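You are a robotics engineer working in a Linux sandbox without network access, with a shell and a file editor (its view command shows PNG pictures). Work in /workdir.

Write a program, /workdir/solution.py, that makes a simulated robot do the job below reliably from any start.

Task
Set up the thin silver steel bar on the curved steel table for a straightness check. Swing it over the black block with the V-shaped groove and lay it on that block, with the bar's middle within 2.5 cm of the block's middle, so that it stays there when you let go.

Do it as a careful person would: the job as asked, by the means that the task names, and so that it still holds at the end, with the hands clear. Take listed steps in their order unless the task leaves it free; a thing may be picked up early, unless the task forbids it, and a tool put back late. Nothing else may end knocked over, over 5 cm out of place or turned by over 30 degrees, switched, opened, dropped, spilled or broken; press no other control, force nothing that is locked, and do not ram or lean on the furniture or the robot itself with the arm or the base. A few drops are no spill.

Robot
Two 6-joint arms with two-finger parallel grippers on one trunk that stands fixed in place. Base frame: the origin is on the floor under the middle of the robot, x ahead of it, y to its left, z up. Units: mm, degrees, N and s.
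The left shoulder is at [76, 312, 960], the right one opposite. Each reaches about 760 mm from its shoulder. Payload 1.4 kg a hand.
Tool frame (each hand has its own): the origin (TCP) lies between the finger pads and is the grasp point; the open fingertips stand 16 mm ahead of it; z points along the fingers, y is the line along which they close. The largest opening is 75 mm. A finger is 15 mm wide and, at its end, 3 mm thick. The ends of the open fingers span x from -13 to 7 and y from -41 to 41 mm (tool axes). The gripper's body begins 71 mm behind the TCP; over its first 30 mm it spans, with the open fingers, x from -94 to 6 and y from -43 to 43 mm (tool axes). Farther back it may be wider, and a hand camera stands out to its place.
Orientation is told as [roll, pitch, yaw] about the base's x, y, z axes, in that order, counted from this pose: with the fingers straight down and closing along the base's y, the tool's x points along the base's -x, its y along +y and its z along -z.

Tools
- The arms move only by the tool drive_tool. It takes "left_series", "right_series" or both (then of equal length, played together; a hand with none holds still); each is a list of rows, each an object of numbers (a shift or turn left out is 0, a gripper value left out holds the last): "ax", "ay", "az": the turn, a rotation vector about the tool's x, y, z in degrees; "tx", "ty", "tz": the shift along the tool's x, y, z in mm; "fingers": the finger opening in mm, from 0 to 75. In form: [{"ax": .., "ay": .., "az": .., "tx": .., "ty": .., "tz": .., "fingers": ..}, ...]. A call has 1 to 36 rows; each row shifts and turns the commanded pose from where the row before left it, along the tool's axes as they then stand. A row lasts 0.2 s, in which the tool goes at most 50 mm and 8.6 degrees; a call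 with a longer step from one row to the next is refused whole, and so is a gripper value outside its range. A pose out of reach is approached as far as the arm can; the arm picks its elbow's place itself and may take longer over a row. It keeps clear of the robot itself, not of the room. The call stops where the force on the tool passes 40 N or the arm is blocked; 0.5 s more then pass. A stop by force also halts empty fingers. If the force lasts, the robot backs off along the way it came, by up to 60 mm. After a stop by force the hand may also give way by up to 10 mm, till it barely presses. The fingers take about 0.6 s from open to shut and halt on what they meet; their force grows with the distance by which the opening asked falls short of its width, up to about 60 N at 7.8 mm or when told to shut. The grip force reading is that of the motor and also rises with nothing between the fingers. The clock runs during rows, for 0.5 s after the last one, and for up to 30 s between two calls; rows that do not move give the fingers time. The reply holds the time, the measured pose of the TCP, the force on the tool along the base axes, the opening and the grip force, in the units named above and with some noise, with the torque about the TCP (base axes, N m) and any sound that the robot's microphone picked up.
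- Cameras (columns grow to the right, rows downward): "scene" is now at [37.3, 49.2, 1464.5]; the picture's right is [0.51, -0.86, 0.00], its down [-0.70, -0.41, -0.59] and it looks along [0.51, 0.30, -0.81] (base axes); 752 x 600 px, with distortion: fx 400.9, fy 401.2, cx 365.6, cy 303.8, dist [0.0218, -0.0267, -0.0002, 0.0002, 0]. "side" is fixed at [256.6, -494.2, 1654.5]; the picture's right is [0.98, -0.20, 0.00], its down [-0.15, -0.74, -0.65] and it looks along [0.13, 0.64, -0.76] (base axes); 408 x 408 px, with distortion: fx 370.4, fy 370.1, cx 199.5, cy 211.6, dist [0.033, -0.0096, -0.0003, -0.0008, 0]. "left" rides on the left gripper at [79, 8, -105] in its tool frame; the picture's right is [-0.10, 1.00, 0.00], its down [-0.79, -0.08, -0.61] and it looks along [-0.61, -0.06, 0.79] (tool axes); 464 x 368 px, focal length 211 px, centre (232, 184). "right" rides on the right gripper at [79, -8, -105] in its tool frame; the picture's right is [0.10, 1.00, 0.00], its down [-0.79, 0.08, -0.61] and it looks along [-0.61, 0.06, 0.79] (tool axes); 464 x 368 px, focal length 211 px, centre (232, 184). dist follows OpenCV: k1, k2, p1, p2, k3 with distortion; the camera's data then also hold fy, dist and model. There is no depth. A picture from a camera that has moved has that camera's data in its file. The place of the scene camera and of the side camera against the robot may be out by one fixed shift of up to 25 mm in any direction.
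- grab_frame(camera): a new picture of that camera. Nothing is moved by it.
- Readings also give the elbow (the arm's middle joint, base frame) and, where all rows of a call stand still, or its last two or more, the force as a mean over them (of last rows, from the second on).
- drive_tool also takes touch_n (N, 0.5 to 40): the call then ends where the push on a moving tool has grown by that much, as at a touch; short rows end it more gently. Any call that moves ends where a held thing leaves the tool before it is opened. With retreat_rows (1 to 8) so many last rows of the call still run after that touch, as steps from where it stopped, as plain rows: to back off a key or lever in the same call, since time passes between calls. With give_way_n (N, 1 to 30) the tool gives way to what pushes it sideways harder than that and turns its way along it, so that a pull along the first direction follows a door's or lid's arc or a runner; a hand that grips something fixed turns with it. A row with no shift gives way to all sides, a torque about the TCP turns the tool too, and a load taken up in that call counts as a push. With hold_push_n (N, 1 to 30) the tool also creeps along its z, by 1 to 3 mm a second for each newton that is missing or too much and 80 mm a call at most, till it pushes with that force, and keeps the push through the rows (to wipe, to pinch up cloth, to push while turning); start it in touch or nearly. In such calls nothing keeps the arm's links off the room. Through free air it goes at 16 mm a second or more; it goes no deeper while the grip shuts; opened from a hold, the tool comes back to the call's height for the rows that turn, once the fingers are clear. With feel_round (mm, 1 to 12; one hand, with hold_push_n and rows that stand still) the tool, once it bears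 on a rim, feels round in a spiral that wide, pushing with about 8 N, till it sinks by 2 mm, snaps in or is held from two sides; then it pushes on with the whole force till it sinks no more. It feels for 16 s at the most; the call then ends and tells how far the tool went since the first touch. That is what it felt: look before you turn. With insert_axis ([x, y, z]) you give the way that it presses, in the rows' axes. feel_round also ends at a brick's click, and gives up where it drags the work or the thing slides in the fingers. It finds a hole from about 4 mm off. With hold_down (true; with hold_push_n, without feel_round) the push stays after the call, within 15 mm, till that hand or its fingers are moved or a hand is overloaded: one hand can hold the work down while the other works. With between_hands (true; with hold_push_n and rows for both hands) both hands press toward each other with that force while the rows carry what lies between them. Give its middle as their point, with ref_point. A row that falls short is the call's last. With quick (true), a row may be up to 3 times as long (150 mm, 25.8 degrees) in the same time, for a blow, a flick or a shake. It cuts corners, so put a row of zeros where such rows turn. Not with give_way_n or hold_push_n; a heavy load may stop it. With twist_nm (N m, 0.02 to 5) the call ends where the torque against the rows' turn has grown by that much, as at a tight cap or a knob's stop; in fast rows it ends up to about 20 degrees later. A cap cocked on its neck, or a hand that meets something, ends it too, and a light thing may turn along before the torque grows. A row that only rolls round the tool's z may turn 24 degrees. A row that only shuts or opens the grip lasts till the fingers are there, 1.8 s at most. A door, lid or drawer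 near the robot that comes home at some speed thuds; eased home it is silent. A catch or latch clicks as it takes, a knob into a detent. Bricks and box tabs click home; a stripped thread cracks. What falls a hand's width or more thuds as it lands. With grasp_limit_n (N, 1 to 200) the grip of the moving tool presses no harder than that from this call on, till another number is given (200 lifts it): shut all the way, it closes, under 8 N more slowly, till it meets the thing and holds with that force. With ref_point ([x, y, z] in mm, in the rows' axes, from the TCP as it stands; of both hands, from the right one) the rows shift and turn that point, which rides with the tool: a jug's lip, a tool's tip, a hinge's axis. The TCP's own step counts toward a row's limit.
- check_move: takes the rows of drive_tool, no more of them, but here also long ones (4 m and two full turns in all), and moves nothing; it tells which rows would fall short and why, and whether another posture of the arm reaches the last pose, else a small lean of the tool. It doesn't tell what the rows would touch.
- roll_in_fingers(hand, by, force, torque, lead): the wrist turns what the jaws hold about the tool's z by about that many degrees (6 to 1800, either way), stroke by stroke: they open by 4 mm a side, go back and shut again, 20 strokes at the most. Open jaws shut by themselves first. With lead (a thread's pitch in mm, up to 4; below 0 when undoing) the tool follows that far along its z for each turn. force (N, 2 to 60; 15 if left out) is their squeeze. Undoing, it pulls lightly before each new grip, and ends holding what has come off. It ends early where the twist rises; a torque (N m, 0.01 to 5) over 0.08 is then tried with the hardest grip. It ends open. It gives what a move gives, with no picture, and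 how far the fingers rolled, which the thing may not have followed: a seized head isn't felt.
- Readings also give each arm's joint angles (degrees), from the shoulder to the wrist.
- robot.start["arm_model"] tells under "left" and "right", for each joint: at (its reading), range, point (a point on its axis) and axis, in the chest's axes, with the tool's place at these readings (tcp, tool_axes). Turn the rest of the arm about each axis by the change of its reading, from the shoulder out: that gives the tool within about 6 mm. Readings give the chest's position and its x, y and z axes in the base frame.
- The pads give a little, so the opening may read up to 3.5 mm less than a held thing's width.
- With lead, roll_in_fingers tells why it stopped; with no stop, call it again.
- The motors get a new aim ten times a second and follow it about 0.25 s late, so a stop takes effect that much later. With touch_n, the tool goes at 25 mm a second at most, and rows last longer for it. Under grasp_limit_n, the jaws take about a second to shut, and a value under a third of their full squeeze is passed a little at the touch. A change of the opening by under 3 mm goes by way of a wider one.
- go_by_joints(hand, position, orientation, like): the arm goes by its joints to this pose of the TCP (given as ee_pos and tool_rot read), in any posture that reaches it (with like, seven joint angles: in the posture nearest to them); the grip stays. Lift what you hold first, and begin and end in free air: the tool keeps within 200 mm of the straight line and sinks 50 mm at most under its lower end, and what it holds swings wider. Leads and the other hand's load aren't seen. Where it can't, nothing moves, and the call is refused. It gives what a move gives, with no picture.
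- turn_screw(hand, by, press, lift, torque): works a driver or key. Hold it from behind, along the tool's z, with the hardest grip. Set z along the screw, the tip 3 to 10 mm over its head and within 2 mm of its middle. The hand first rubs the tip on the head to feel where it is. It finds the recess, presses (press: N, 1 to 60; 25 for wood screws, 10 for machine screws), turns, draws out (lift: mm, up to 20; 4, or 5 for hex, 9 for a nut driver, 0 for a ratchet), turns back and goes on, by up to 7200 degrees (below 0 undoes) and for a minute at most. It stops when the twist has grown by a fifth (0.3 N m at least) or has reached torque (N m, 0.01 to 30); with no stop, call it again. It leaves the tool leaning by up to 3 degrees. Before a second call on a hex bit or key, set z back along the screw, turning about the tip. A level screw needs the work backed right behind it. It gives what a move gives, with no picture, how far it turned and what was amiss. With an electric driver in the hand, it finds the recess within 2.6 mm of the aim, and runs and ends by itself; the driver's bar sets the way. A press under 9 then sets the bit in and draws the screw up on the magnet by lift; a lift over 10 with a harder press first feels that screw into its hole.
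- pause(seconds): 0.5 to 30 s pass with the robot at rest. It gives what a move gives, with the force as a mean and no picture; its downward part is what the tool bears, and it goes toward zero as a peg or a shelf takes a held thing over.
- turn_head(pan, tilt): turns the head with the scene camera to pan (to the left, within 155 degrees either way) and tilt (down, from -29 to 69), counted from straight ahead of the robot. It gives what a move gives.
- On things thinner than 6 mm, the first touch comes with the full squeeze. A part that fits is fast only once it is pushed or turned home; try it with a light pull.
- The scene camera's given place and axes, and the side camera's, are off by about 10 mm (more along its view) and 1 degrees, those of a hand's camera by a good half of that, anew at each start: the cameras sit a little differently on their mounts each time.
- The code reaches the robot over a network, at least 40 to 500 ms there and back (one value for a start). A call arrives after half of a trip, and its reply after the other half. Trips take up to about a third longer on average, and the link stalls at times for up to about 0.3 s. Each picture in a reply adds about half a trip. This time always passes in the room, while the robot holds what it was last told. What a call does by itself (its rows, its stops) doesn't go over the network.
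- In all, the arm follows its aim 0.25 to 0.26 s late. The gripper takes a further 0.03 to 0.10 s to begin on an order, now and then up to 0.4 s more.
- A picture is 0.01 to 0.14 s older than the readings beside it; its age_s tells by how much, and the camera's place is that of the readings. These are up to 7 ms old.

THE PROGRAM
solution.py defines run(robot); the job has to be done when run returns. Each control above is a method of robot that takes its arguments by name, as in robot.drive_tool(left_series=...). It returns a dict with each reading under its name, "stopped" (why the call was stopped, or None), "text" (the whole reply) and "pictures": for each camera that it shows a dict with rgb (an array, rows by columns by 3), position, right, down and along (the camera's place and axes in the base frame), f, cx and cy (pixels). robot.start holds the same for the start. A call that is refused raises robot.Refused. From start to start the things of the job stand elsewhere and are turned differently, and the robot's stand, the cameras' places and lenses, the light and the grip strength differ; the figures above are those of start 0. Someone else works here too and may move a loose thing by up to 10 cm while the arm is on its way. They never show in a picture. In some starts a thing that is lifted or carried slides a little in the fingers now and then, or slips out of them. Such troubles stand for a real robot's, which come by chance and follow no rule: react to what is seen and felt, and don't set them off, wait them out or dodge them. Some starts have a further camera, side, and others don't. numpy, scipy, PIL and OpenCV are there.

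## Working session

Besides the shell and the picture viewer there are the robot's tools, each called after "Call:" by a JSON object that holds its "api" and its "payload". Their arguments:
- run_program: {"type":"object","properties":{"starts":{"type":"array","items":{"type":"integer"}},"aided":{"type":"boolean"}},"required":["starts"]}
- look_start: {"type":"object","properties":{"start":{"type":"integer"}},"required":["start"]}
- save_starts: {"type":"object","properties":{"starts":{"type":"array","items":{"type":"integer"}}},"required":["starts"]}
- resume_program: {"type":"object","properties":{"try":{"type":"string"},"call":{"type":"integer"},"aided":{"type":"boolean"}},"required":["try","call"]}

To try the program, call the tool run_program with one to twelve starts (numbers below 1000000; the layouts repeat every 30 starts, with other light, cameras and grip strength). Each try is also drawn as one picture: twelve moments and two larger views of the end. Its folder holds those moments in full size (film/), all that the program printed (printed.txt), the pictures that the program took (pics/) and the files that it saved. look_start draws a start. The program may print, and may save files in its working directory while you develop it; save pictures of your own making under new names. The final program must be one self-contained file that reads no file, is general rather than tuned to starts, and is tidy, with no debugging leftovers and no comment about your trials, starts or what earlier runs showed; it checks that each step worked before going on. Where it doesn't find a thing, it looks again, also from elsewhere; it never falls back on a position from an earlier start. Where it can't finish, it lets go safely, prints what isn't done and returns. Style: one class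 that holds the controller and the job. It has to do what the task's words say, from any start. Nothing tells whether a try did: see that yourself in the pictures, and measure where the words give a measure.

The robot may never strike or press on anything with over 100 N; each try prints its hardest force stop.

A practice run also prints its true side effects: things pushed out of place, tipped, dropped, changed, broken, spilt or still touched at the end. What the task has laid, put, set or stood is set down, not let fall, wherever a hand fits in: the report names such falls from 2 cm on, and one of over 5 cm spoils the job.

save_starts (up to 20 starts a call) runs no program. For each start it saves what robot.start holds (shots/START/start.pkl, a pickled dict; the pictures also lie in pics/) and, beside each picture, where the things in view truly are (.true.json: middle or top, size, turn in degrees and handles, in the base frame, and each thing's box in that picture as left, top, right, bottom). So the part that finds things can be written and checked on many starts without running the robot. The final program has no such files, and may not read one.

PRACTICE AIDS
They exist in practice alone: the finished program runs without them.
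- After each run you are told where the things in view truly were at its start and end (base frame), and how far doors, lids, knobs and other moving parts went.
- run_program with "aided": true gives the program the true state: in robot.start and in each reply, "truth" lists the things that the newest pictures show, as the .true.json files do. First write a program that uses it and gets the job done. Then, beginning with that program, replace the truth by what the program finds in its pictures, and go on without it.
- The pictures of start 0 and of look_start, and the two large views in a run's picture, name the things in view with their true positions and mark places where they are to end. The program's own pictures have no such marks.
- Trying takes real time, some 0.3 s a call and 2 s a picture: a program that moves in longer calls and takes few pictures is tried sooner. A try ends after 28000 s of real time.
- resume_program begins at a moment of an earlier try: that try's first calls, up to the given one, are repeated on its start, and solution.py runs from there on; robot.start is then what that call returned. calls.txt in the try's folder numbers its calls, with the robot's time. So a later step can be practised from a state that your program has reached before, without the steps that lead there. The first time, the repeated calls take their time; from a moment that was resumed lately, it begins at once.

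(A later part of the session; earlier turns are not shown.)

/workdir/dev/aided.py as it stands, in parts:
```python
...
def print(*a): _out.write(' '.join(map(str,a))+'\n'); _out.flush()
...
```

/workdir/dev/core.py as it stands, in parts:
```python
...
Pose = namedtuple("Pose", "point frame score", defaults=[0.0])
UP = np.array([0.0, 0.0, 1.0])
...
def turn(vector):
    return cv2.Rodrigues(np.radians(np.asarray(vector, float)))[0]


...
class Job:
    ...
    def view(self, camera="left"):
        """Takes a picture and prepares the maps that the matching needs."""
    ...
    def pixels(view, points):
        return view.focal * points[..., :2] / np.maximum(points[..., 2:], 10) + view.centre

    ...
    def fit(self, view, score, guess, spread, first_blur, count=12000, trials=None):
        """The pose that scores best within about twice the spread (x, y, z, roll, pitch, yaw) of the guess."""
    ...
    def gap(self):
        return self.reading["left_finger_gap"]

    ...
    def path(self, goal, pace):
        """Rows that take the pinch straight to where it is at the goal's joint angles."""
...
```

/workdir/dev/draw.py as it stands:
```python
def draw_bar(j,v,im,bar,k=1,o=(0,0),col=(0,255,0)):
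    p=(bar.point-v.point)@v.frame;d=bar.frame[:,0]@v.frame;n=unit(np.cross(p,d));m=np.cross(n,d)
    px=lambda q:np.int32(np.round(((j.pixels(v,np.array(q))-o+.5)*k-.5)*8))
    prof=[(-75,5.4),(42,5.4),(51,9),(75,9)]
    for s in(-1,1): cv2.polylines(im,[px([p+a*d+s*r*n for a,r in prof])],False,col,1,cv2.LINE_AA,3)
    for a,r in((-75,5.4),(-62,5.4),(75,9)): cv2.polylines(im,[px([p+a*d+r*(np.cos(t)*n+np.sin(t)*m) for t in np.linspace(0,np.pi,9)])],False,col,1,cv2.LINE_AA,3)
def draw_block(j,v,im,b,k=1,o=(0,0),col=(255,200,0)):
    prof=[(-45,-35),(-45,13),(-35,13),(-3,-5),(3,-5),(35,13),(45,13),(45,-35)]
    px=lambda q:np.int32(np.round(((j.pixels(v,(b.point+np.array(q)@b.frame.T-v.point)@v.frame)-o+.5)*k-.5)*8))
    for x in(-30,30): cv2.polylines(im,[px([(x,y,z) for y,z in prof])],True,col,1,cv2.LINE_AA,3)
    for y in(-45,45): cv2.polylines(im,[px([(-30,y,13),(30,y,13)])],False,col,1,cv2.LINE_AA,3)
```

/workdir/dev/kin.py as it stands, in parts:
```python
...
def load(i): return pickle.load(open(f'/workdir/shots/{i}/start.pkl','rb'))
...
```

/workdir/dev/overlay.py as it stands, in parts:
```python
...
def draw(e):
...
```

View /workdir/runs/007_start37/sheet0.png

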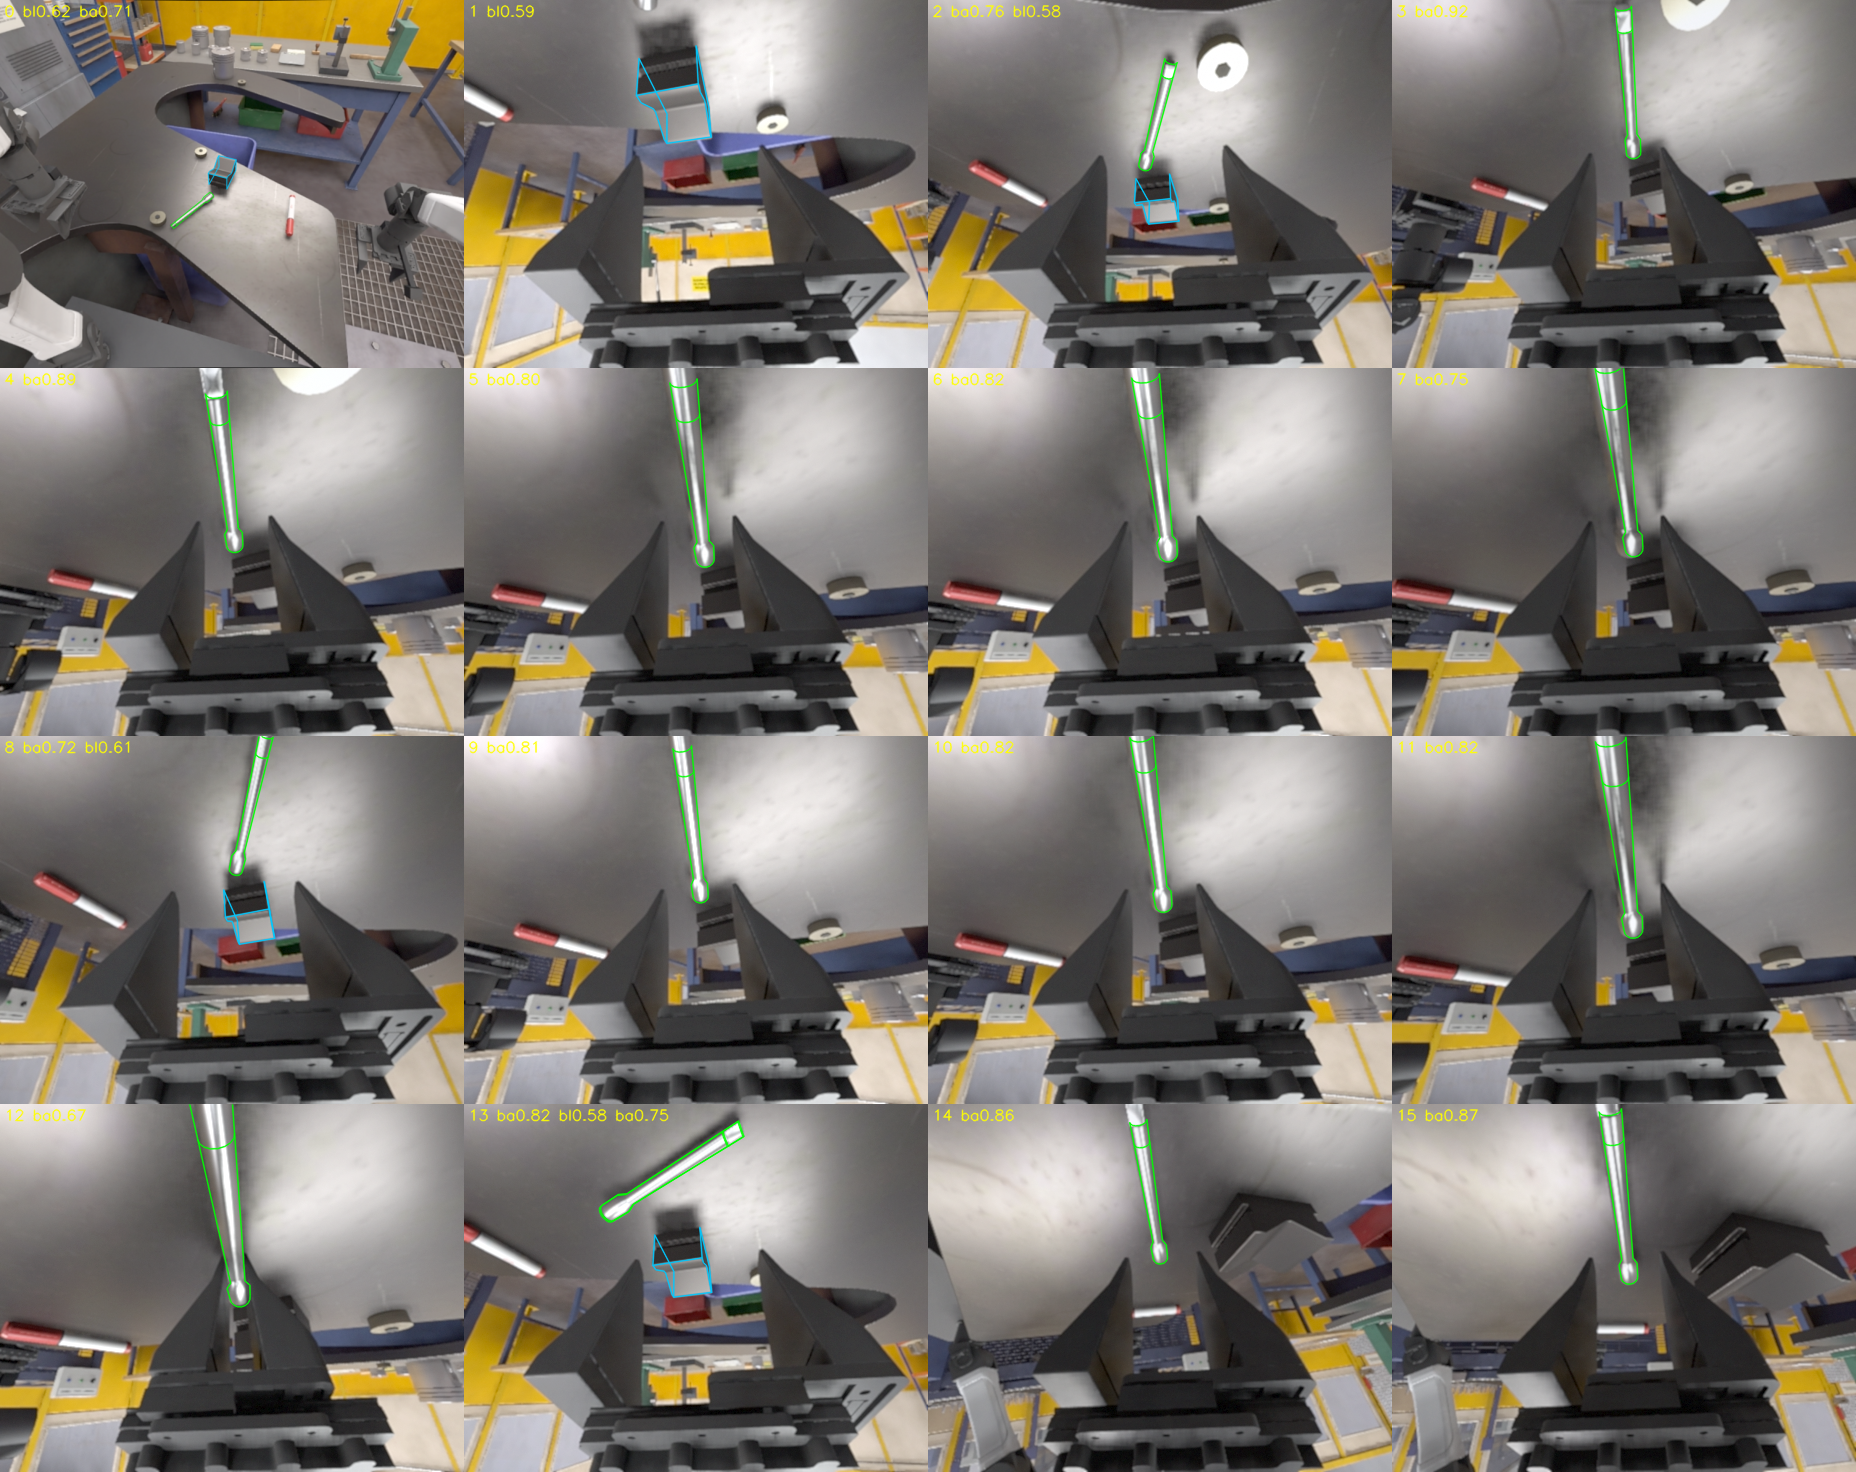

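```bash
cd /workdir && grep -E "^  [<>] |STOP|err \[.*\]$" runs/007_start37/trace.txt | grep -vE "^  > " | cut -c1-150 | sed -n 14,100p; echo ======; grep -vE "fit block|> " runs/007_start39/trace.txt | cut -c1-140 | head -110
```

```text
      < follow_block True held [8 0 -0] pitch 31 gap 10.2 err [0 0 25]
      < follow_block True held [5 0 2] pitch 32 gap 10.2 err [4 2 6]
  < lay True 
  < bar_is_laid False 
  < find_bar True 
  < bar_is_laid False 
  < plan_grasp (-1, 10, -18, 42) 
  < pick True held [5 0 0] pitch -11 gap 9.3
      < follow_block False held [5 -0 -0] pitch -12 gap 9.3 err [-31 -8 70]
      < follow_block True held [10 -0 -1] pitch -11 gap 9.3 err [30 -1 63]
      < follow_block True held [11 -0 0] pitch -10 gap 9.3 err [6 -2 33]
      < follow_block True held [10 0 1] pitch -9 gap 9.3 err [1 -1 16]
      < follow_block True held [10 0 2] pitch -10 gap 9.3 err [-1 -5 6]
  < lay True 
  < bar_is_laid False 
  < find_bar True 
  < bar_is_laid False 
  < plan_grasp (1, 38, 6, 42) 
  < pick True held [11 0 -4] pitch 37 gap 10.2
      < follow_block True held [10 -0 0] pitch 36 gap 10.1 err [-26 4 57]
      < follow_block True held [10 0 0] pitch 35 gap 10.1 err [-4 4 25]
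      < follow_block True held [10 0 0] pitch 35 gap 10.1 err [1 3 21]
      < follow_block True held [9 0 1] pitch 35 gap 10.1 err [1 4 3]
  < lay True 
  < bar_is_laid False 
  < find_bar True 
  < bar_is_laid False 
  < plan_grasp (-1, 38, -18, 28) 
  < pick True held [11 -0 -9] pitch -27 gap 8.4
      < follow_block True held [11 -0 -10] pitch -28 gap 8.4 err [39 -1 63]
      < follow_block True held [11 -0 -10] pitch -28 gap 8.4 err [7 4 35]
      < follow_block True held [15 -0 -9] pitch -32 gap 8.4 err [4 -1 21]
      < follow_block True held [15 -0 -8] pitch -32 gap 8.3 err [3 -2 9]
  < lay True 
  < bar_is_laid False 
  < find_bar True 
  < bar_is_laid False 
  < plan_grasp (-1, 34, 30, 42) 
  < pick False 
  < find_bar True 
  < bar_is_laid False 
  < plan_grasp (1, 38, 18, 42) 
  < pick False 
  < find_bar True 
  < bar_is_laid False 
  < plan_grasp (-1, 38, -6, 42) 
  < pick True held [17 0 -9] pitch -36 gap 10.2
      < follow_block True held [21 0 -12] pitch -39 gap 10.2 err [35 -2 59]
      < follow_block True held [22 -0 -14] pitch -41 gap 10.1 err [12 -4 36]
      < follow_block True held [23 0 -14] pitch -41 gap 10.1 err [7 -7 27]
      < follow_block True held [24 0 -13] pitch -41 gap 10.1 err [-3 2 22]
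      < follow_block True held [30 0 -17] pitch -45 gap 10.1 err [-2 -3 -1]
  < lay True 
  < bar_is_laid True 
======
    VIEW 0 scene call 1 t None | T bar [543 336 954] -30 0 block [422 221 969] 249
      fit bar (140, 240, 15, 0, 0, 400) 0.77 [559 325 963] yaw 153 pitch 0 moved [39 125 10] 0.8s
    move [367 221 1110] err [0 4 0] [-2 -8 0] q [14 -3 77 75 90 -1] calls 1 True
      fit finger (8, 5, 8, 0, 0, 0) 0.64 [362 223 1119] yaw 165 pitch -31 moved [-0 -3 -2] 0.3s
    VIEW 1 left call 3 t None | T bar [543 336 954] -30 0 block [422 221 969] 249
  < find_block True shift [0 3 2] tilt [2.4 3.0 0.0]
    move [489 322 1071] err [-1 -6 -1] [-0 -2 -1] q [-3 24 55 74 87 0] calls 1 True
    VIEW 2 left call 5 t None | T bar [543 336 954] -30 0 block [422 221 969] 249
      fit bar (100, 100, 15, 0, 3, 400) 0.76 [551 343 954] yaw -30 pitch 4 moved [-8 18 -2] 0.8s
  < find_bar True 
  < plan_grasp (1, 25, 6, 42) 
    move [530 355 1029] err [-0 0 3] [1 -1 1] q [-10 36 45 76 72 -36] calls 1 True
    VIEW 3 left call 8 t None | T bar [543 336 954] -30 0 block [422 221 969] 249
      fit bar (16, 9, 9, 0, 3, 4) 0.93 [549 339 954] yaw -28 pitch 3 moved [-0 -4 0] 1.5s
    move [541 344 996] err [1 4 -4] [-0 1 -0] q [-9 36 53 68 72 -34] calls 1 True
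    VIEW 4 left call 10 t None | T bar [543 336 954] -30 0 block [422 221 969] 249
      fit bar (16, 9, 9, 0, 3, 4) 1.02 [548 335 955] yaw -29 pitch 3 moved [2 -4 1] 0.7s
    move [553 332 979] err [-2 -2 3] [-0 -0 -0] q [-7 36 56 64 73 -32] calls 1 True
    VIEW 5 left call 12 t None | T bar [543 336 954] -30 0 block [422 221 969] 249
      fit bar (16, 9, 9, 0, 3, 4) 0.93 [550 335 952] yaw -28 pitch 5 moved [2 1 -3] 0.8s
    < press True [553 329 962][5 2 5]
    VIEW 6 left call 16 t None | T bar [542 334 954] -30 4 block [422 221 969] 249
      fit bar (10, 1.2, 2, 0, 3.5, 0.7) 0.89 [546 334 958] yaw -29 pitch 2 moved [-4 0 -3] 1.0s
    move [554 329 1043] err [-1 -1 -6] [3 -2 0] q [-5 38 40 74 77 -32] calls 1 True
  < pick True held [10 0 -1] pitch 24 gap 9.8
      move [418 194 1045] err [1 0 -6] [-5 -12 -1] q [20 9 81 74 111 89] calls 1 True
        VIEW 7 left call 19 t None | T bar [413 186 1035] 66 9 block [422 221 969] 249
          fit bar (8, 1.2, 2, 0, 3.5, 0.7) 0.63 [418 184 1036] yaw 68 pitch -0 moved [-1 -1 -1] 2.7s
      < follow_block False held [11 -0 -1] pitch 24 gap 9.8 err [-30 -2 54]
    < seat_bar False 
    VIEW 8 left call 20 t None | T bar [413 186 1034] 66 9 block [422 221 969] 249
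      VIEW 9 scene call 21 t None | T bar [413 186 1034] 66 9 block [422 221 969] 249
      move [367 222 1110] err [-2 -2 0] [-1 -5 1] q [14 -3 77 75 89 1] calls 1 True
      VIEW 10 left call 23 t None | T bar [352 227 1104] -15 5 block [422 221 969] 249
    < find_block True shift [0 3 2] tilt [2.3 2.7 0.0]
      move [418 197 1051] err [-1 0 4] [-5 -15 -1] q [19 6 81 75 111 91] calls 1 True
        VIEW 11 left call 25 t None | T bar [410 189 1050] 68 12 block [422 221 969] 249
          fit bar (8, 1.2, 2, 0, 3.5, 0.7) 0.62 [415 187 1052] yaw 70 pitch -0 moved [1 -2 -0] 1.8s
      < follow_block False held [10 -0 -0] pitch 23 gap 9.8 err [-30 1 64]
    < seat_bar False 
    VIEW 12 left call 26 t None | T bar [410 189 1050] 68 12 block [422 221 969] 249
      VIEW 13 scene call 27 t None | T bar [410 189 1050] 68 12 block [422 221 969] 249
      move [370 222 1105] err [2 -2 -3] [-1 -4 1] q [13 -0 77 75 88 1] calls 1 True
      VIEW 14 left call 29 t None | T bar [359 227 1096] -15 4 block [422 221 969] 249
    < find_block True shift [0 3 2] tilt [0.8 4.2 -0.1]
      move [416 194 1045] err [-1 0 5] [-5 -12 -1] q [20 7 81 75 112 90] calls 1 True
        VIEW 15 left call 31 t None | T bar [409 187 1044] 67 10 block [422 221 969] 249
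          fit bar (8, 1.2, 2, 0, 3.5, 0.7) 0.63 [414 184 1046] yaw 69 pitch -0 moved [-0 -1 0] 0.6s
      < follow_block False held [11 -0 -1] pitch 23 gap 9.8 err [-30 0 65]
    < seat_bar False 
    VIEW 16 left call 32 t None | T bar [409 187 1044] 67 10 block [422 221 969] 249
      VIEW 17 scene call 33 t None | T bar [409 187 1044] 67 10 block [422 221 969] 249
      move [374 224 1099] err [-2 -0 -5] [0 -1 1] q [14 -0 78 75 90 1] calls 1 True
      VIEW 18 left call 35 t None | T bar [359 230 1089] -15 6 block [422 221 969] 249
    < find_block True shift [0 3 2] tilt [-0.1 2.2 -0.1]
      move [416 192 1051] err [2 -1 5] [-6 -16 -1] q [22 7 80 75 114 93] calls 1 True
        VIEW 19 left call 37 t None | T bar [412 183 1051] 68 12 block [422 221 969] 249
          fit bar (8, 1.2, 2, 0, 3.5, 0.7) 0.60 [418 181 1052] yaw 70 pitch 0 moved [1 -2 -1] 0.5s
      < follow_block False held [11 -0 1] pitch 23 gap 9.8 err [-30 -3 64]
    < seat_bar False 
    VIEW 20 left call 38 t None | T bar [412 183 1051] 68 12 block [422 221 969] 249
      VIEW 21 scene call 39 t None | T bar [412 183 1051] 68 12 block [422 221 969] 249
      move [364 220 1115] err [0 -1 -5] [-1 -6 1] q [15 -3 78 75 91 1] calls 1 True
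      VIEW 22 left call 41 t None | T bar [352 226 1104] -16 6 block [422 221 969] 249
    < find_block True shift [0 3 2] tilt [-0.0 1.1 -0.1]
      move [428 190 1041] err [-1 0 4] [-6 -15 -1] q [21 10 79 75 114 92] calls 1 True
        VIEW 23 left call 43 t None | T bar [421 182 1041] 68 10 block [422 221 969] 249
          fit bar (8, 1.2, 2, 0, 3.5, 0.7) 0.62 [426 180 1042] yaw 70 pitch -0 moved [-0 -1 1] 0.8s
      < follow_block False held [10 -0 -0] pitch 23 gap 9.8 err [-30 -0 66]
    < seat_bar False 
    VIEW 24 left call 44 t None | T bar [421 182 1040] 68 10 block [422 221 969] 249
      VIEW 25 scene call 45 t None | T bar [421 182 1040] 68 10 block [422 221 969] 249
      move [371 222 1103] err [3 -1 -4] [-1 -5 1] q [15 -0 77 75 91 1] calls 1 True
      VIEW 26 left call 47 t None | T bar [361 228 1094] -15 7 block [422 221 969] 249
    < find_block True shift [0 3 2] tilt [0.3 3.4 -0.1]
      move [554 329 1037] err [-4 -3 5] [4 -2 -5] q [-4 38 40 76 78 -37] calls 1 True
      move [554 329 982] err [1 1 -10] [0 1 -1] q [-6 37 56 62 76 -33] calls 1 True
      < press True [560 330 962][5 1 6]
      move [563 332 1043] err [-2 1 -3] [2 -2 0] q [-5 38 40 72 78 -33] calls 1 True
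    < put_back None 
  < lay False 
    move [482 330 1071] err [1 -0 -3] [0 -1 -0] q [-4 23 56 74 90 -0] calls 1 True
    VIEW 27 left call 56 t None | T bar [549 334 954] -31 0 block [422 221 969] 249
      fit bar (100, 100, 15, 0, 3, 400) 0.77 [549 332 962] yaw -29 pitch 1 moved [-4 -3 6] 0.8s
      fit bar (45, 45, 12, 0, 12, 400) 0.64 [538 331 973] yaw -27 pitch -4 moved [114 116 -9] 0.8s
  < find_bar True 
  < plan_grasp (1, 25, 6, 42) 
    move [528 343 1037] err [-2 -1 6] [1 -1 0] q [-8 33 47 75 75 -34] calls 1 True
    VIEW 28 left call 59 t None | T bar [549 334 954] -31 0 block [422 221 969] 249
      fit bar (16, 9, 9, 0, 3, 4) 0.88 [555 335 955] yaw -30 pitch 3 moved [4 6 -7] 0.8s
    move [547 339 998] err [-0 2 4] [0 -0 0] q [-7 36 52 68 75 -34] calls 1 True
    VIEW 29 left call 61 t None | T bar [549 334 954] -31 0 block [422 221 969] 249
      fit bar (16, 9, 9, 0, 3, 4) 0.95 [555 332 954] yaw -30 pitch 4 moved [2 -3 -1] 0.9s
    move [560 329 979] err [-1 -1 -2] [-0 0 -1] q [-6 39 52 65 75 -33] calls 1 True
    VIEW 30 left call 63 t None | T bar [549 334 954] -31 0 block [422 221 969] 249
      fit bar (16, 9, 9, 0, 3, 4) 0.96 [553 333 956] yaw -30 pitch 2 moved [-2 0 2] 0.9s
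    < press True [562 327 962][6 1 5]
    VIEW 31 left call 67 t None | T bar [547 329 955] -31 38 block [422 221 969] 249
      fit bar (10, 1.2, 2, 0, 3.5, 0.7) 0.84 [549 332 960] yaw -31 pitch 1 moved [-3 2 -0] 0.8s
      !! STOP drive_tool stopped in row 9 (left hand): the held thing left the tool; the commanded pose is now the measured one
    move [560 324 1043] err [-1 3 -4] [14 -6 -15] q [-2 38 41 74 83 -49] calls 1 False
  < pick False 
    move [480 331 1071] err [2 -3 -3] [-0 -1 -1] q [-4 24 54 76 90 -0] calls 1 True
    VIEW 32 left call 71 t None | T bar [543 333 952] -37 90 block [422 221 969] 249
      fit bar (100, 100, 15, 0, 3, 400) 0.76 [536 335 967] yaw -35 pitch -1 moved [-14 -1 12] 0.9s
      fit bar (45, 45, 12, 0, 12, 400) 0.66 [532 334 972] yaw -34 pitch -3 moved [109 119 -11] 0.9s
  < find_bar True 
  < plan_grasp (1, 25, 6, 42) 
    move [517 348 1042] err [-4 1 7] [1 -2 1] q [-9 29 51 74 74 -40] calls 1 True
    VIEW 33 left call 74 t None | T bar [543 333 952] -37 90 block [422 221 969] 249
```

View /workdir/runs/007_start39/sheet0.png

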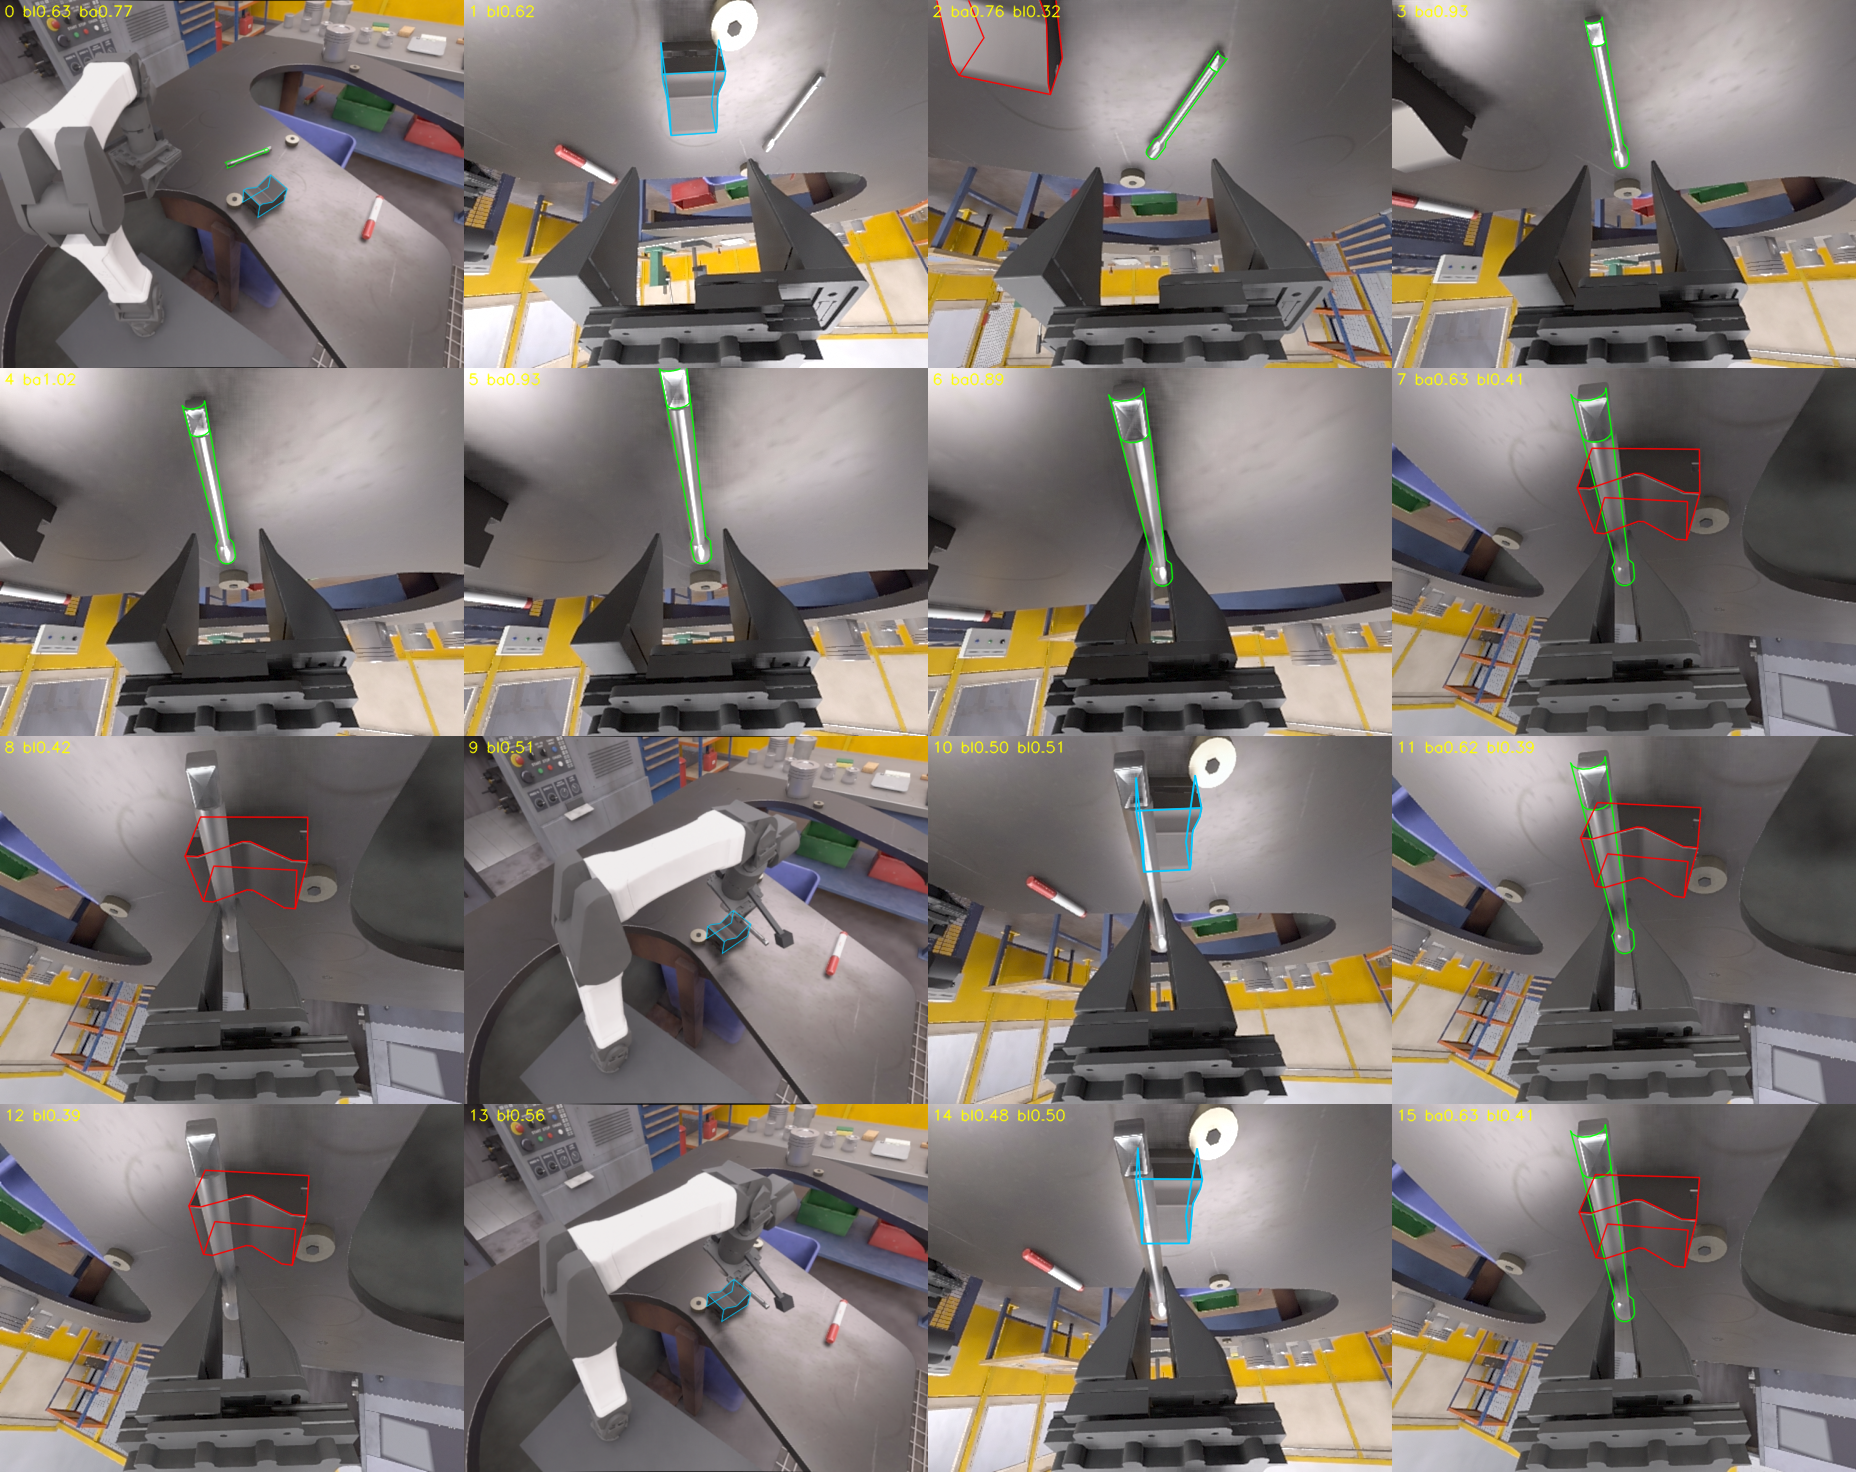

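```bash
cd /workdir && grep -E "VIEW|fit block|find_block" runs/007_start39/trace.txt | cut -c1-140 | head -40; tail -60 runs/007_start39/trace.txt | cut -c1-140
```

```text
  > find_block
    VIEW 0 scene call 1 t None | T bar [543 336 954] -30 0 block [422 221 969] 249
      fit block (130, 240, 15, 0, 0, 50) 0.63 [435 203 995] yaw 70 pitch 0 moved [-85 3 15] 5.0s
    VIEW 1 left call 3 t None | T bar [543 336 954] -30 0 block [422 221 969] 249
      fit block (15, 15, 15, 5, 5, 6) 0.62 [432 210 986] yaw 70 pitch -2 moved [5 5 -10] 0.9s
  < find_block True shift [0 3 2] tilt [2.4 3.0 0.0]
    VIEW 2 left call 5 t None | T bar [543 336 954] -30 0 block [422 221 969] 249
      fit block (15, 15, 15, 5, 5, 6) 0.32 [427 222 982] yaw 71 pitch 1 moved [5 1 -1] 0.9s
    VIEW 3 left call 8 t None | T bar [543 336 954] -30 0 block [422 221 969] 249
    VIEW 4 left call 10 t None | T bar [543 336 954] -30 0 block [422 221 969] 249
    VIEW 5 left call 12 t None | T bar [543 336 954] -30 0 block [422 221 969] 249
    VIEW 6 left call 16 t None | T bar [542 334 954] -30 4 block [422 221 969] 249
        VIEW 7 left call 19 t None | T bar [413 186 1035] 66 9 block [422 221 969] 249
          fit block (15, 15, 15, 5, 5, 6) 0.41 [425 220 983] yaw 70 pitch 1 moved [3 2 0] 2.7s
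    VIEW 8 left call 20 t None | T bar [413 186 1034] 66 9 block [422 221 969] 249
      fit block (15, 15, 15, 5, 5, 6) 0.42 [425 220 983] yaw 71 pitch 1 moved [3 3 1] 1.0s
    > find_block
      VIEW 9 scene call 21 t None | T bar [413 186 1034] 66 9 block [422 221 969] 249
        fit block (130, 240, 15, 0, 0, 50) 0.51 [435 204 995] yaw 72 pitch 0 moved [-85 4 15] 6.6s
      VIEW 10 left call 23 t None | T bar [352 227 1104] -15 5 block [422 221 969] 249
        fit block (15, 15, 15, 5, 5, 6) 0.50 [425 219 987] yaw 72 pitch 1 moved [11 15 -8] 1.2s
        fit block (75, 75, 18, 4, 4, 50) 0.51 [424 219 987] yaw 72 pitch 0 moved [11 15 -8] 7.5s
    < find_block True shift [0 3 2] tilt [2.3 2.7 0.0]
        VIEW 11 left call 25 t None | T bar [410 189 1050] 68 12 block [422 221 969] 249
          fit block (15, 15, 15, 5, 5, 6) 0.39 [426 220 984] yaw 71 pitch 1 moved [1 -1 -3] 1.8s
    VIEW 12 left call 26 t None | T bar [410 189 1050] 68 12 block [422 221 969] 249
      fit block (15, 15, 15, 5, 5, 6) 0.39 [426 220 984] yaw 70 pitch 1 moved [1 -1 -3] 1.4s
    > find_block
      VIEW 13 scene call 27 t None | T bar [410 189 1050] 68 12 block [422 221 969] 249
        fit block (130, 240, 15, 0, 0, 50) 0.56 [438 205 990] yaw 70 pitch 0 moved [-82 5 10] 5.7s
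      VIEW 14 left call 29 t None | T bar [359 227 1096] -15 4 block [422 221 969] 249
        fit block (15, 15, 15, 5, 5, 6) 0.48 [427 219 983] yaw 71 pitch 2 moved [10 15 -7] 1.5s
        fit block (75, 75, 18, 4, 4, 50) 0.50 [428 219 983] yaw 71 pitch 2 moved [10 14 -7] 3.3s
    < find_block True shift [0 3 2] tilt [0.8 4.2 -0.1]
        VIEW 15 left call 31 t None | T bar [409 187 1044] 67 10 block [422 221 969] 249
          fit block (15, 15, 15, 5, 5, 6) 0.41 [424 220 981] yaw 71 pitch -1 moved [3 2 0] 1.8s
    VIEW 16 left call 32 t None | T bar [409 187 1044] 67 10 block [422 221 969] 249
      fit block (15, 15, 15, 5, 5, 6) 0.40 [424 220 981] yaw 70 pitch -1 moved [2 2 0] 0.9s
    > find_block
      VIEW 17 scene call 33 t None | T bar [409 187 1044] 67 10 block [422 221 969] 249
  < lay False 
  > find_bar
    move [488 324 1065] err [-1 1 -6] [-0 -2 -0] q [-6 25 55 75 84 -0] calls 1 True
    VIEW 82 left call 174 t None | T bar [548 329 952] -44 101 block [422 221 969] 249
      fit bar (100, 100, 15, 0, 3, 400) 0.79 [559 341 955] yaw 134 pitch -3 moved [1 13 5] 0.8s
      fit block (15, 15, 15, 5, 5, 6) 0.32 [430 224 975] yaw 70 pitch 4 moved [-3 7 -2] 0.9s
      fit bar (45, 45, 12, 0, 12, 400) 0.66 [553 340 962] yaw 136 pitch -0 moved [116 116 -15] 0.8s
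  < find_bar True 
  > plan_grasp
  < plan_grasp (-1, 25, 6, 42) 
  > pick -1 25 6 42
    move [534 367 1030] err [-1 -3 7] [4 -7 1] q [-12 34 48 75 67 -54] calls 1 True
    VIEW 83 left call 177 t None | T bar [548 329 952] -44 101 block [422 221 969] 249
      fit bar (16, 9, 9, 0, 3, 4) 0.82 [553 339 956] yaw 135 pitch -4 moved [3 5 1] 0.7s
    move [538 354 998] err [1 5 -1] [2 -3 0] q [-12 39 48 75 66 -53] calls 1 True
    VIEW 84 left call 179 t None | T bar [548 329 952] -44 101 block [422 221 969] 249
      fit bar (16, 9, 9, 0, 3, 4) 0.82 [553 334 957] yaw 134 pitch -2 moved [-4 3 1] 0.7s
    move [549 338 981] err [-0 -2 1] [0 -1 -0] q [-9 43 45 75 65 -51] calls 1 True
    VIEW 85 left call 181 t None | T bar [548 329 952] -44 101 block [422 221 969] 249
      fit bar (16, 9, 9, 0, 3, 4) 0.78 [558 327 957] yaw 134 pitch 0 moved [-8 1 -0] 0.7s
    > press 60
    < press True [550 336 962][5 2 6]
    VIEW 86 left call 185 t None | T bar [554 333 953] -46 81 block [422 221 969] 249
      fit bar (10, 1.2, 2, 0, 3.5, 0.7) 0.50 [558 333 962] yaw 134 pitch 1 moved [4 -0 -0] 0.5s
    move [554 337 1037] err [1 -0 2] [5 -6 -0] q [-8 38 40 76 70 -50] calls 2 True
  < pick True held [-5 -0 2] pitch -26 gap 10.2
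  > lay
    > seat_bar
      move [427 194 1037] err [0 -0 -1] [-5 -13 -2] q [20 11 79 74 112 90] calls 1 True
      > follow_block
        VIEW 87 left call 189 t None | T bar [428 199 1029] 69 71 block [422 221 969] 249
          fit bar (8, 1.2, 2, 0, 3.5, 0.7) 0.47 [427 192 1037] yaw -112 pitch -1 moved [7 -1 -0] 0.5s
          fit block (15, 15, 15, 5, 5, 6) 0.42 [427 222 984] yaw 71 pitch 4 moved [-5 9 6] 0.9s
      < follow_block True held [1 -0 -1] pitch -25 gap 10.2 err [29 9 55]
      move [429 228 1011] err [-1 -3 7] [-3 -8 -1] q [16 12 81 75 114 87] calls 1 True
      > follow_block
        VIEW 88 left call 191 t None | T bar [428 227 1012] 70 75 block [422 221 969] 249
          fit bar (8, 1.2, 2, 0, 3.5, 0.7) 0.51 [427 221 1018] yaw -109 pitch -5 moved [3 -1 1] 0.6s
          fit block (15, 15, 15, 5, 5, 6) 0.52 [427 224 981] yaw 71 pitch 4 moved [1 1 -2] 0.9s
      < follow_block True held [4 -0 -2] pitch -24 gap 10.2 err [4 1 36]
      > press 50
      < press True [428 224 992][1 -1 4]
      > follow_block
        VIEW 89 left call 194 t None | T bar [428 228 987] 70 75 block [422 221 969] 249
          fit bar (8, 1.2, 2, 0, 3.5, 0.7) 0.51 [427 221 994] yaw -109 pitch -8 moved [-1 -1 -1] 0.6s
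          fit block (15, 15, 15, 5, 5, 6) 0.52 [426 222 981] yaw 71 pitch 4 moved [-3 1 -0] 0.9s
      < follow_block True held [2 -0 -2] pitch -21 gap 10.2 err [3 1 12]
    < seat_bar True 
    move [430 224 1041] err [-1 1 -13] [-0 -1 0] q [16 11 81 74 114 87] calls 1 True
  < lay True 
  > bar_is_laid
    move [357 236 1071] err [2 -0 4] [0 -1 0] q [9 -2 83 74 85 -0] calls 1 True
    VIEW 90 left call 199 t None | T bar [426 229 982] 73 68 block [422 221 969] 249
      fit block (15, 15, 15, 5, 5, 6) 0.52 [431 223 985] yaw 71 pitch 3 moved [3 -4 3] 0.9s
      fit block (75, 75, 18, 4, 4, 50) 0.52 [431 223 984] yaw 71 pitch 3 moved [3 -5 3] 2.9s
      fit bar (25, 1.5, 2, 0, 1.5, 1) 0.84 [434 231 987] yaw 71 pitch 2 moved [8 -0 2] 0.4s
      fit bar (25, 1.5, 2, 0, 1.5, 1) 0.71 [434 230 985] yaw -109 pitch -3 moved [-8 1 1] 0.4s
  < bar_is_laid True 
< work None 
move [238 462 1084] err [-1 -2 -4] [4 -4 -0] q [-46 -18 96 75 84 -2] calls 1 True
```

```bash
cd /workdir && cat > dev/rec.py <<'E'
import sys,time,glob,pickle; sys.path.insert(0,'/workdir/dev')
import numpy as np,cv2
import core
from core import *
exec(open('/workdir/dev/draw.py').read())
np.set_printoptions(precision=0,suppress=True,linewidth=200)
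class Fake:
    def __init__(s,start): s.start=start
    def grab_frame(s,camera): return {'pictures':{camera:s.pic}}
def views(d,limit=30,cams=('left',)):
    """yields job, view, truth bar, truth block, index"""
    start,calls=pickle.load(open(d+'/calls.pkl','rb')); j=Job(Fake(start)); T={t['name']:t for t in start.get('truth',[])}; n=-1
    for name,kw,rep in calls:
        for t in rep.get('truth') or []: T[t['name']]=t
        if name!='grab_frame': j.reading=rep; continue
        n+=1
        if n>=limit: break
        cam=kw['camera']
        if cam not in cams: continue
        j.robot.pic=rep['pictures'][cam]; v=j.view(cam); v.rgb=j.robot.pic['rgb']; v.camera=cam
        b,k=T.get('extension bar'),T.get('vee block')
        yield j,v,b and Pose(np.array(b['centre'],float),turn([0,0,b['yaw']+180])),k and Pose(np.array(k['centre'])+11*UP,turn([0,0,k['yaw']+90])),n
def px(j,v,p): return j.pixels(v,(p-v.point)@v.frame)
def img(v): return np.ascontiguousarray(np.uint8(255*(v.rgb[...,::-1]/255.)**0.7))
def sheet(ims,name,cols=4):
    ims=ims+[ims[0]*0]*(-len(ims)%cols); cv2.imwrite(name,np.vstack([np.hstack(ims[i:i+cols]) for i in range(0,len(ims),cols)]))
E
cat > dev/t3.py <<'E'
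from rec import *
from multiprocessing import Pool
def one(d):
    out=[];rng=np.random.default_rng(1)
    for j,v,bar,block,n in views(d,22):
        c=px(j,v,block.point-10*UP)
        if not(60<c[0]<404 and 40<c[1]<190): continue
        p=j.fit(v,j.block_score,block,(15,15,15,5,5,6),5)
        fs=[]
        for k in range(2):
            a=rng.uniform(0,6.28);g=Pose(block.point+rng.uniform(60,100)*np.array([np.cos(a),np.sin(a),0]),block.frame@turn([0,0,rng.uniform(-15,15)]))
            f=j.fit(v,j.block_score,g,(15,15,15,5,5,6),5)
            if np.linalg.norm(f.point-p.point)>15: fs.append(f.score)
        out.append((n,j.gap()<15,p.score,np.linalg.norm(p.point-block.point),max(fs+[0])))
    return d,out
if __name__=='__main__':
    cv2.setNumThreads(1)
    for d,o in Pool(2).imap(one,sorted(glob.glob('/workdir/runs/00[67]_*'))):
        print(d[-7:],' '.join('%d%s:%.2f/%.2f%s'%(n,'h' if h else '',s,f,'!%d'%e if e>20 else '') for n,h,s,e,f in o),flush=True)
E
cd dev && export OMP_NUM_THREADS=1 OPENBLAS_NUM_THREADS=1 && time python3 t3.py
```

```text
start30 1:0.65/0.18 4:0.55/0.22 8:0.41/0.11 12h:0.57/0.21 13h:0.57/0.20 14h:0.59/0.16 15h:0.53/0.15 16:0.62/0.16
start31 1:0.64/0.25 4:0.51/0.33!23 6:0.52/0.38!20 7:0.53/0.39!22 10h:0.57/0.40 11h:0.58/0.31 12h:0.63/0.31 13h:0.56/0.19 14h:0.62/0.28 15h:0.57/0.30 16h:0.60/0.34 17:0.57/0.33
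start32 1:0.71/0.14 2:0.67/0.24 3:0.54/0.29 7h:0.56/0.21 8h:0.54/0.28 9h:0.56/0.26 10h:0.57/0.24 11h:0.57/0.26 12:0.67/0.22
start33 1:0.66/0.22 11h:0.49/0.18 12h:0.51/0.15 13h:0.48/0.17 14:0.60/0.27
start34 1:0.64/0.07 2:0.47/0.25 3:0.60/0.28 4:0.49/0.26 7h:0.49/0.20 8h:0.48/0.20 9h:0.50/0.19 10h:0.51/0.17 11:0.57/0.23
start35 1:0.63/0.40 2:0.62/0.21 3:0.66/0.27 4:0.67/0.32 7:0.63/0.30 8:0.64/0.31 9:0.67/0.26 12:0.62/0.17 13:0.65/0.27 14:0.67/0.37 17h:0.59/0.24 18h:0.60/0.33 19h:0.58/0.30 20h:0.58/0.29 21h:0.60/0.33
start36 1:0.66/0.36 2:0.63/0.20 7h:0.52/0.18 8h:0.54/0.17 9h:0.57/0.27 10h:0.56/0.23 11:0.59/0.19
start37 1:0.61/0.36 3:0.35/0.23 8:0.61/0.16 13:0.58/0.24 14:0.58/0.26 15:0.55/0.28 16:0.43/0.12 19h:0.47/0.13 20h:0.52/0.21 21h:0.51/0.24
start38 1:0.60/0.17 2:0.51/0.34 7h:0.46/0.19 8h:0.55/0.18 9h:0.50/0.22 10:0.58/0.27
start39 1:0.61/0.10 7h:0.40/0.16 8h:0.41/0.15 10h:0.50/0.15 11h:0.38/0.12 12h:0.38/0.15 14h:0.49/0.32 15h:0.40/0.16 16h:0.39/0.17 18h:0.46/0.23 19h:0.36/0.17 20h:0.36/0.15
start40 1:0.60/0.41 2:0.57/0.31 3:0.57/0.22 7h:0.47/0.27 8h:0.52/0.24 9h:0.49/0.28 10:0.52/0.27
start41 1:0.62/0.20!20 11h:0.52/0.26 12h:0.44/0.15 13h:0.51/0.26 14:0.57/0.19
start42 1:0.67/0.19 2:0.54/0.13 15h:0.60/0.15 16h:0.61/0.19 17h:0.53/0.18 18:0.62/0.21
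start43 1:0.54/0.11!20 17h:0.41/0.17 18h:0.44/0.13 19h:0.47/0.16 20h:0.45/0.21 21h:0.42/0.14
real	3m40.880s
user	6m52.422s
sys	0m12.345s
```

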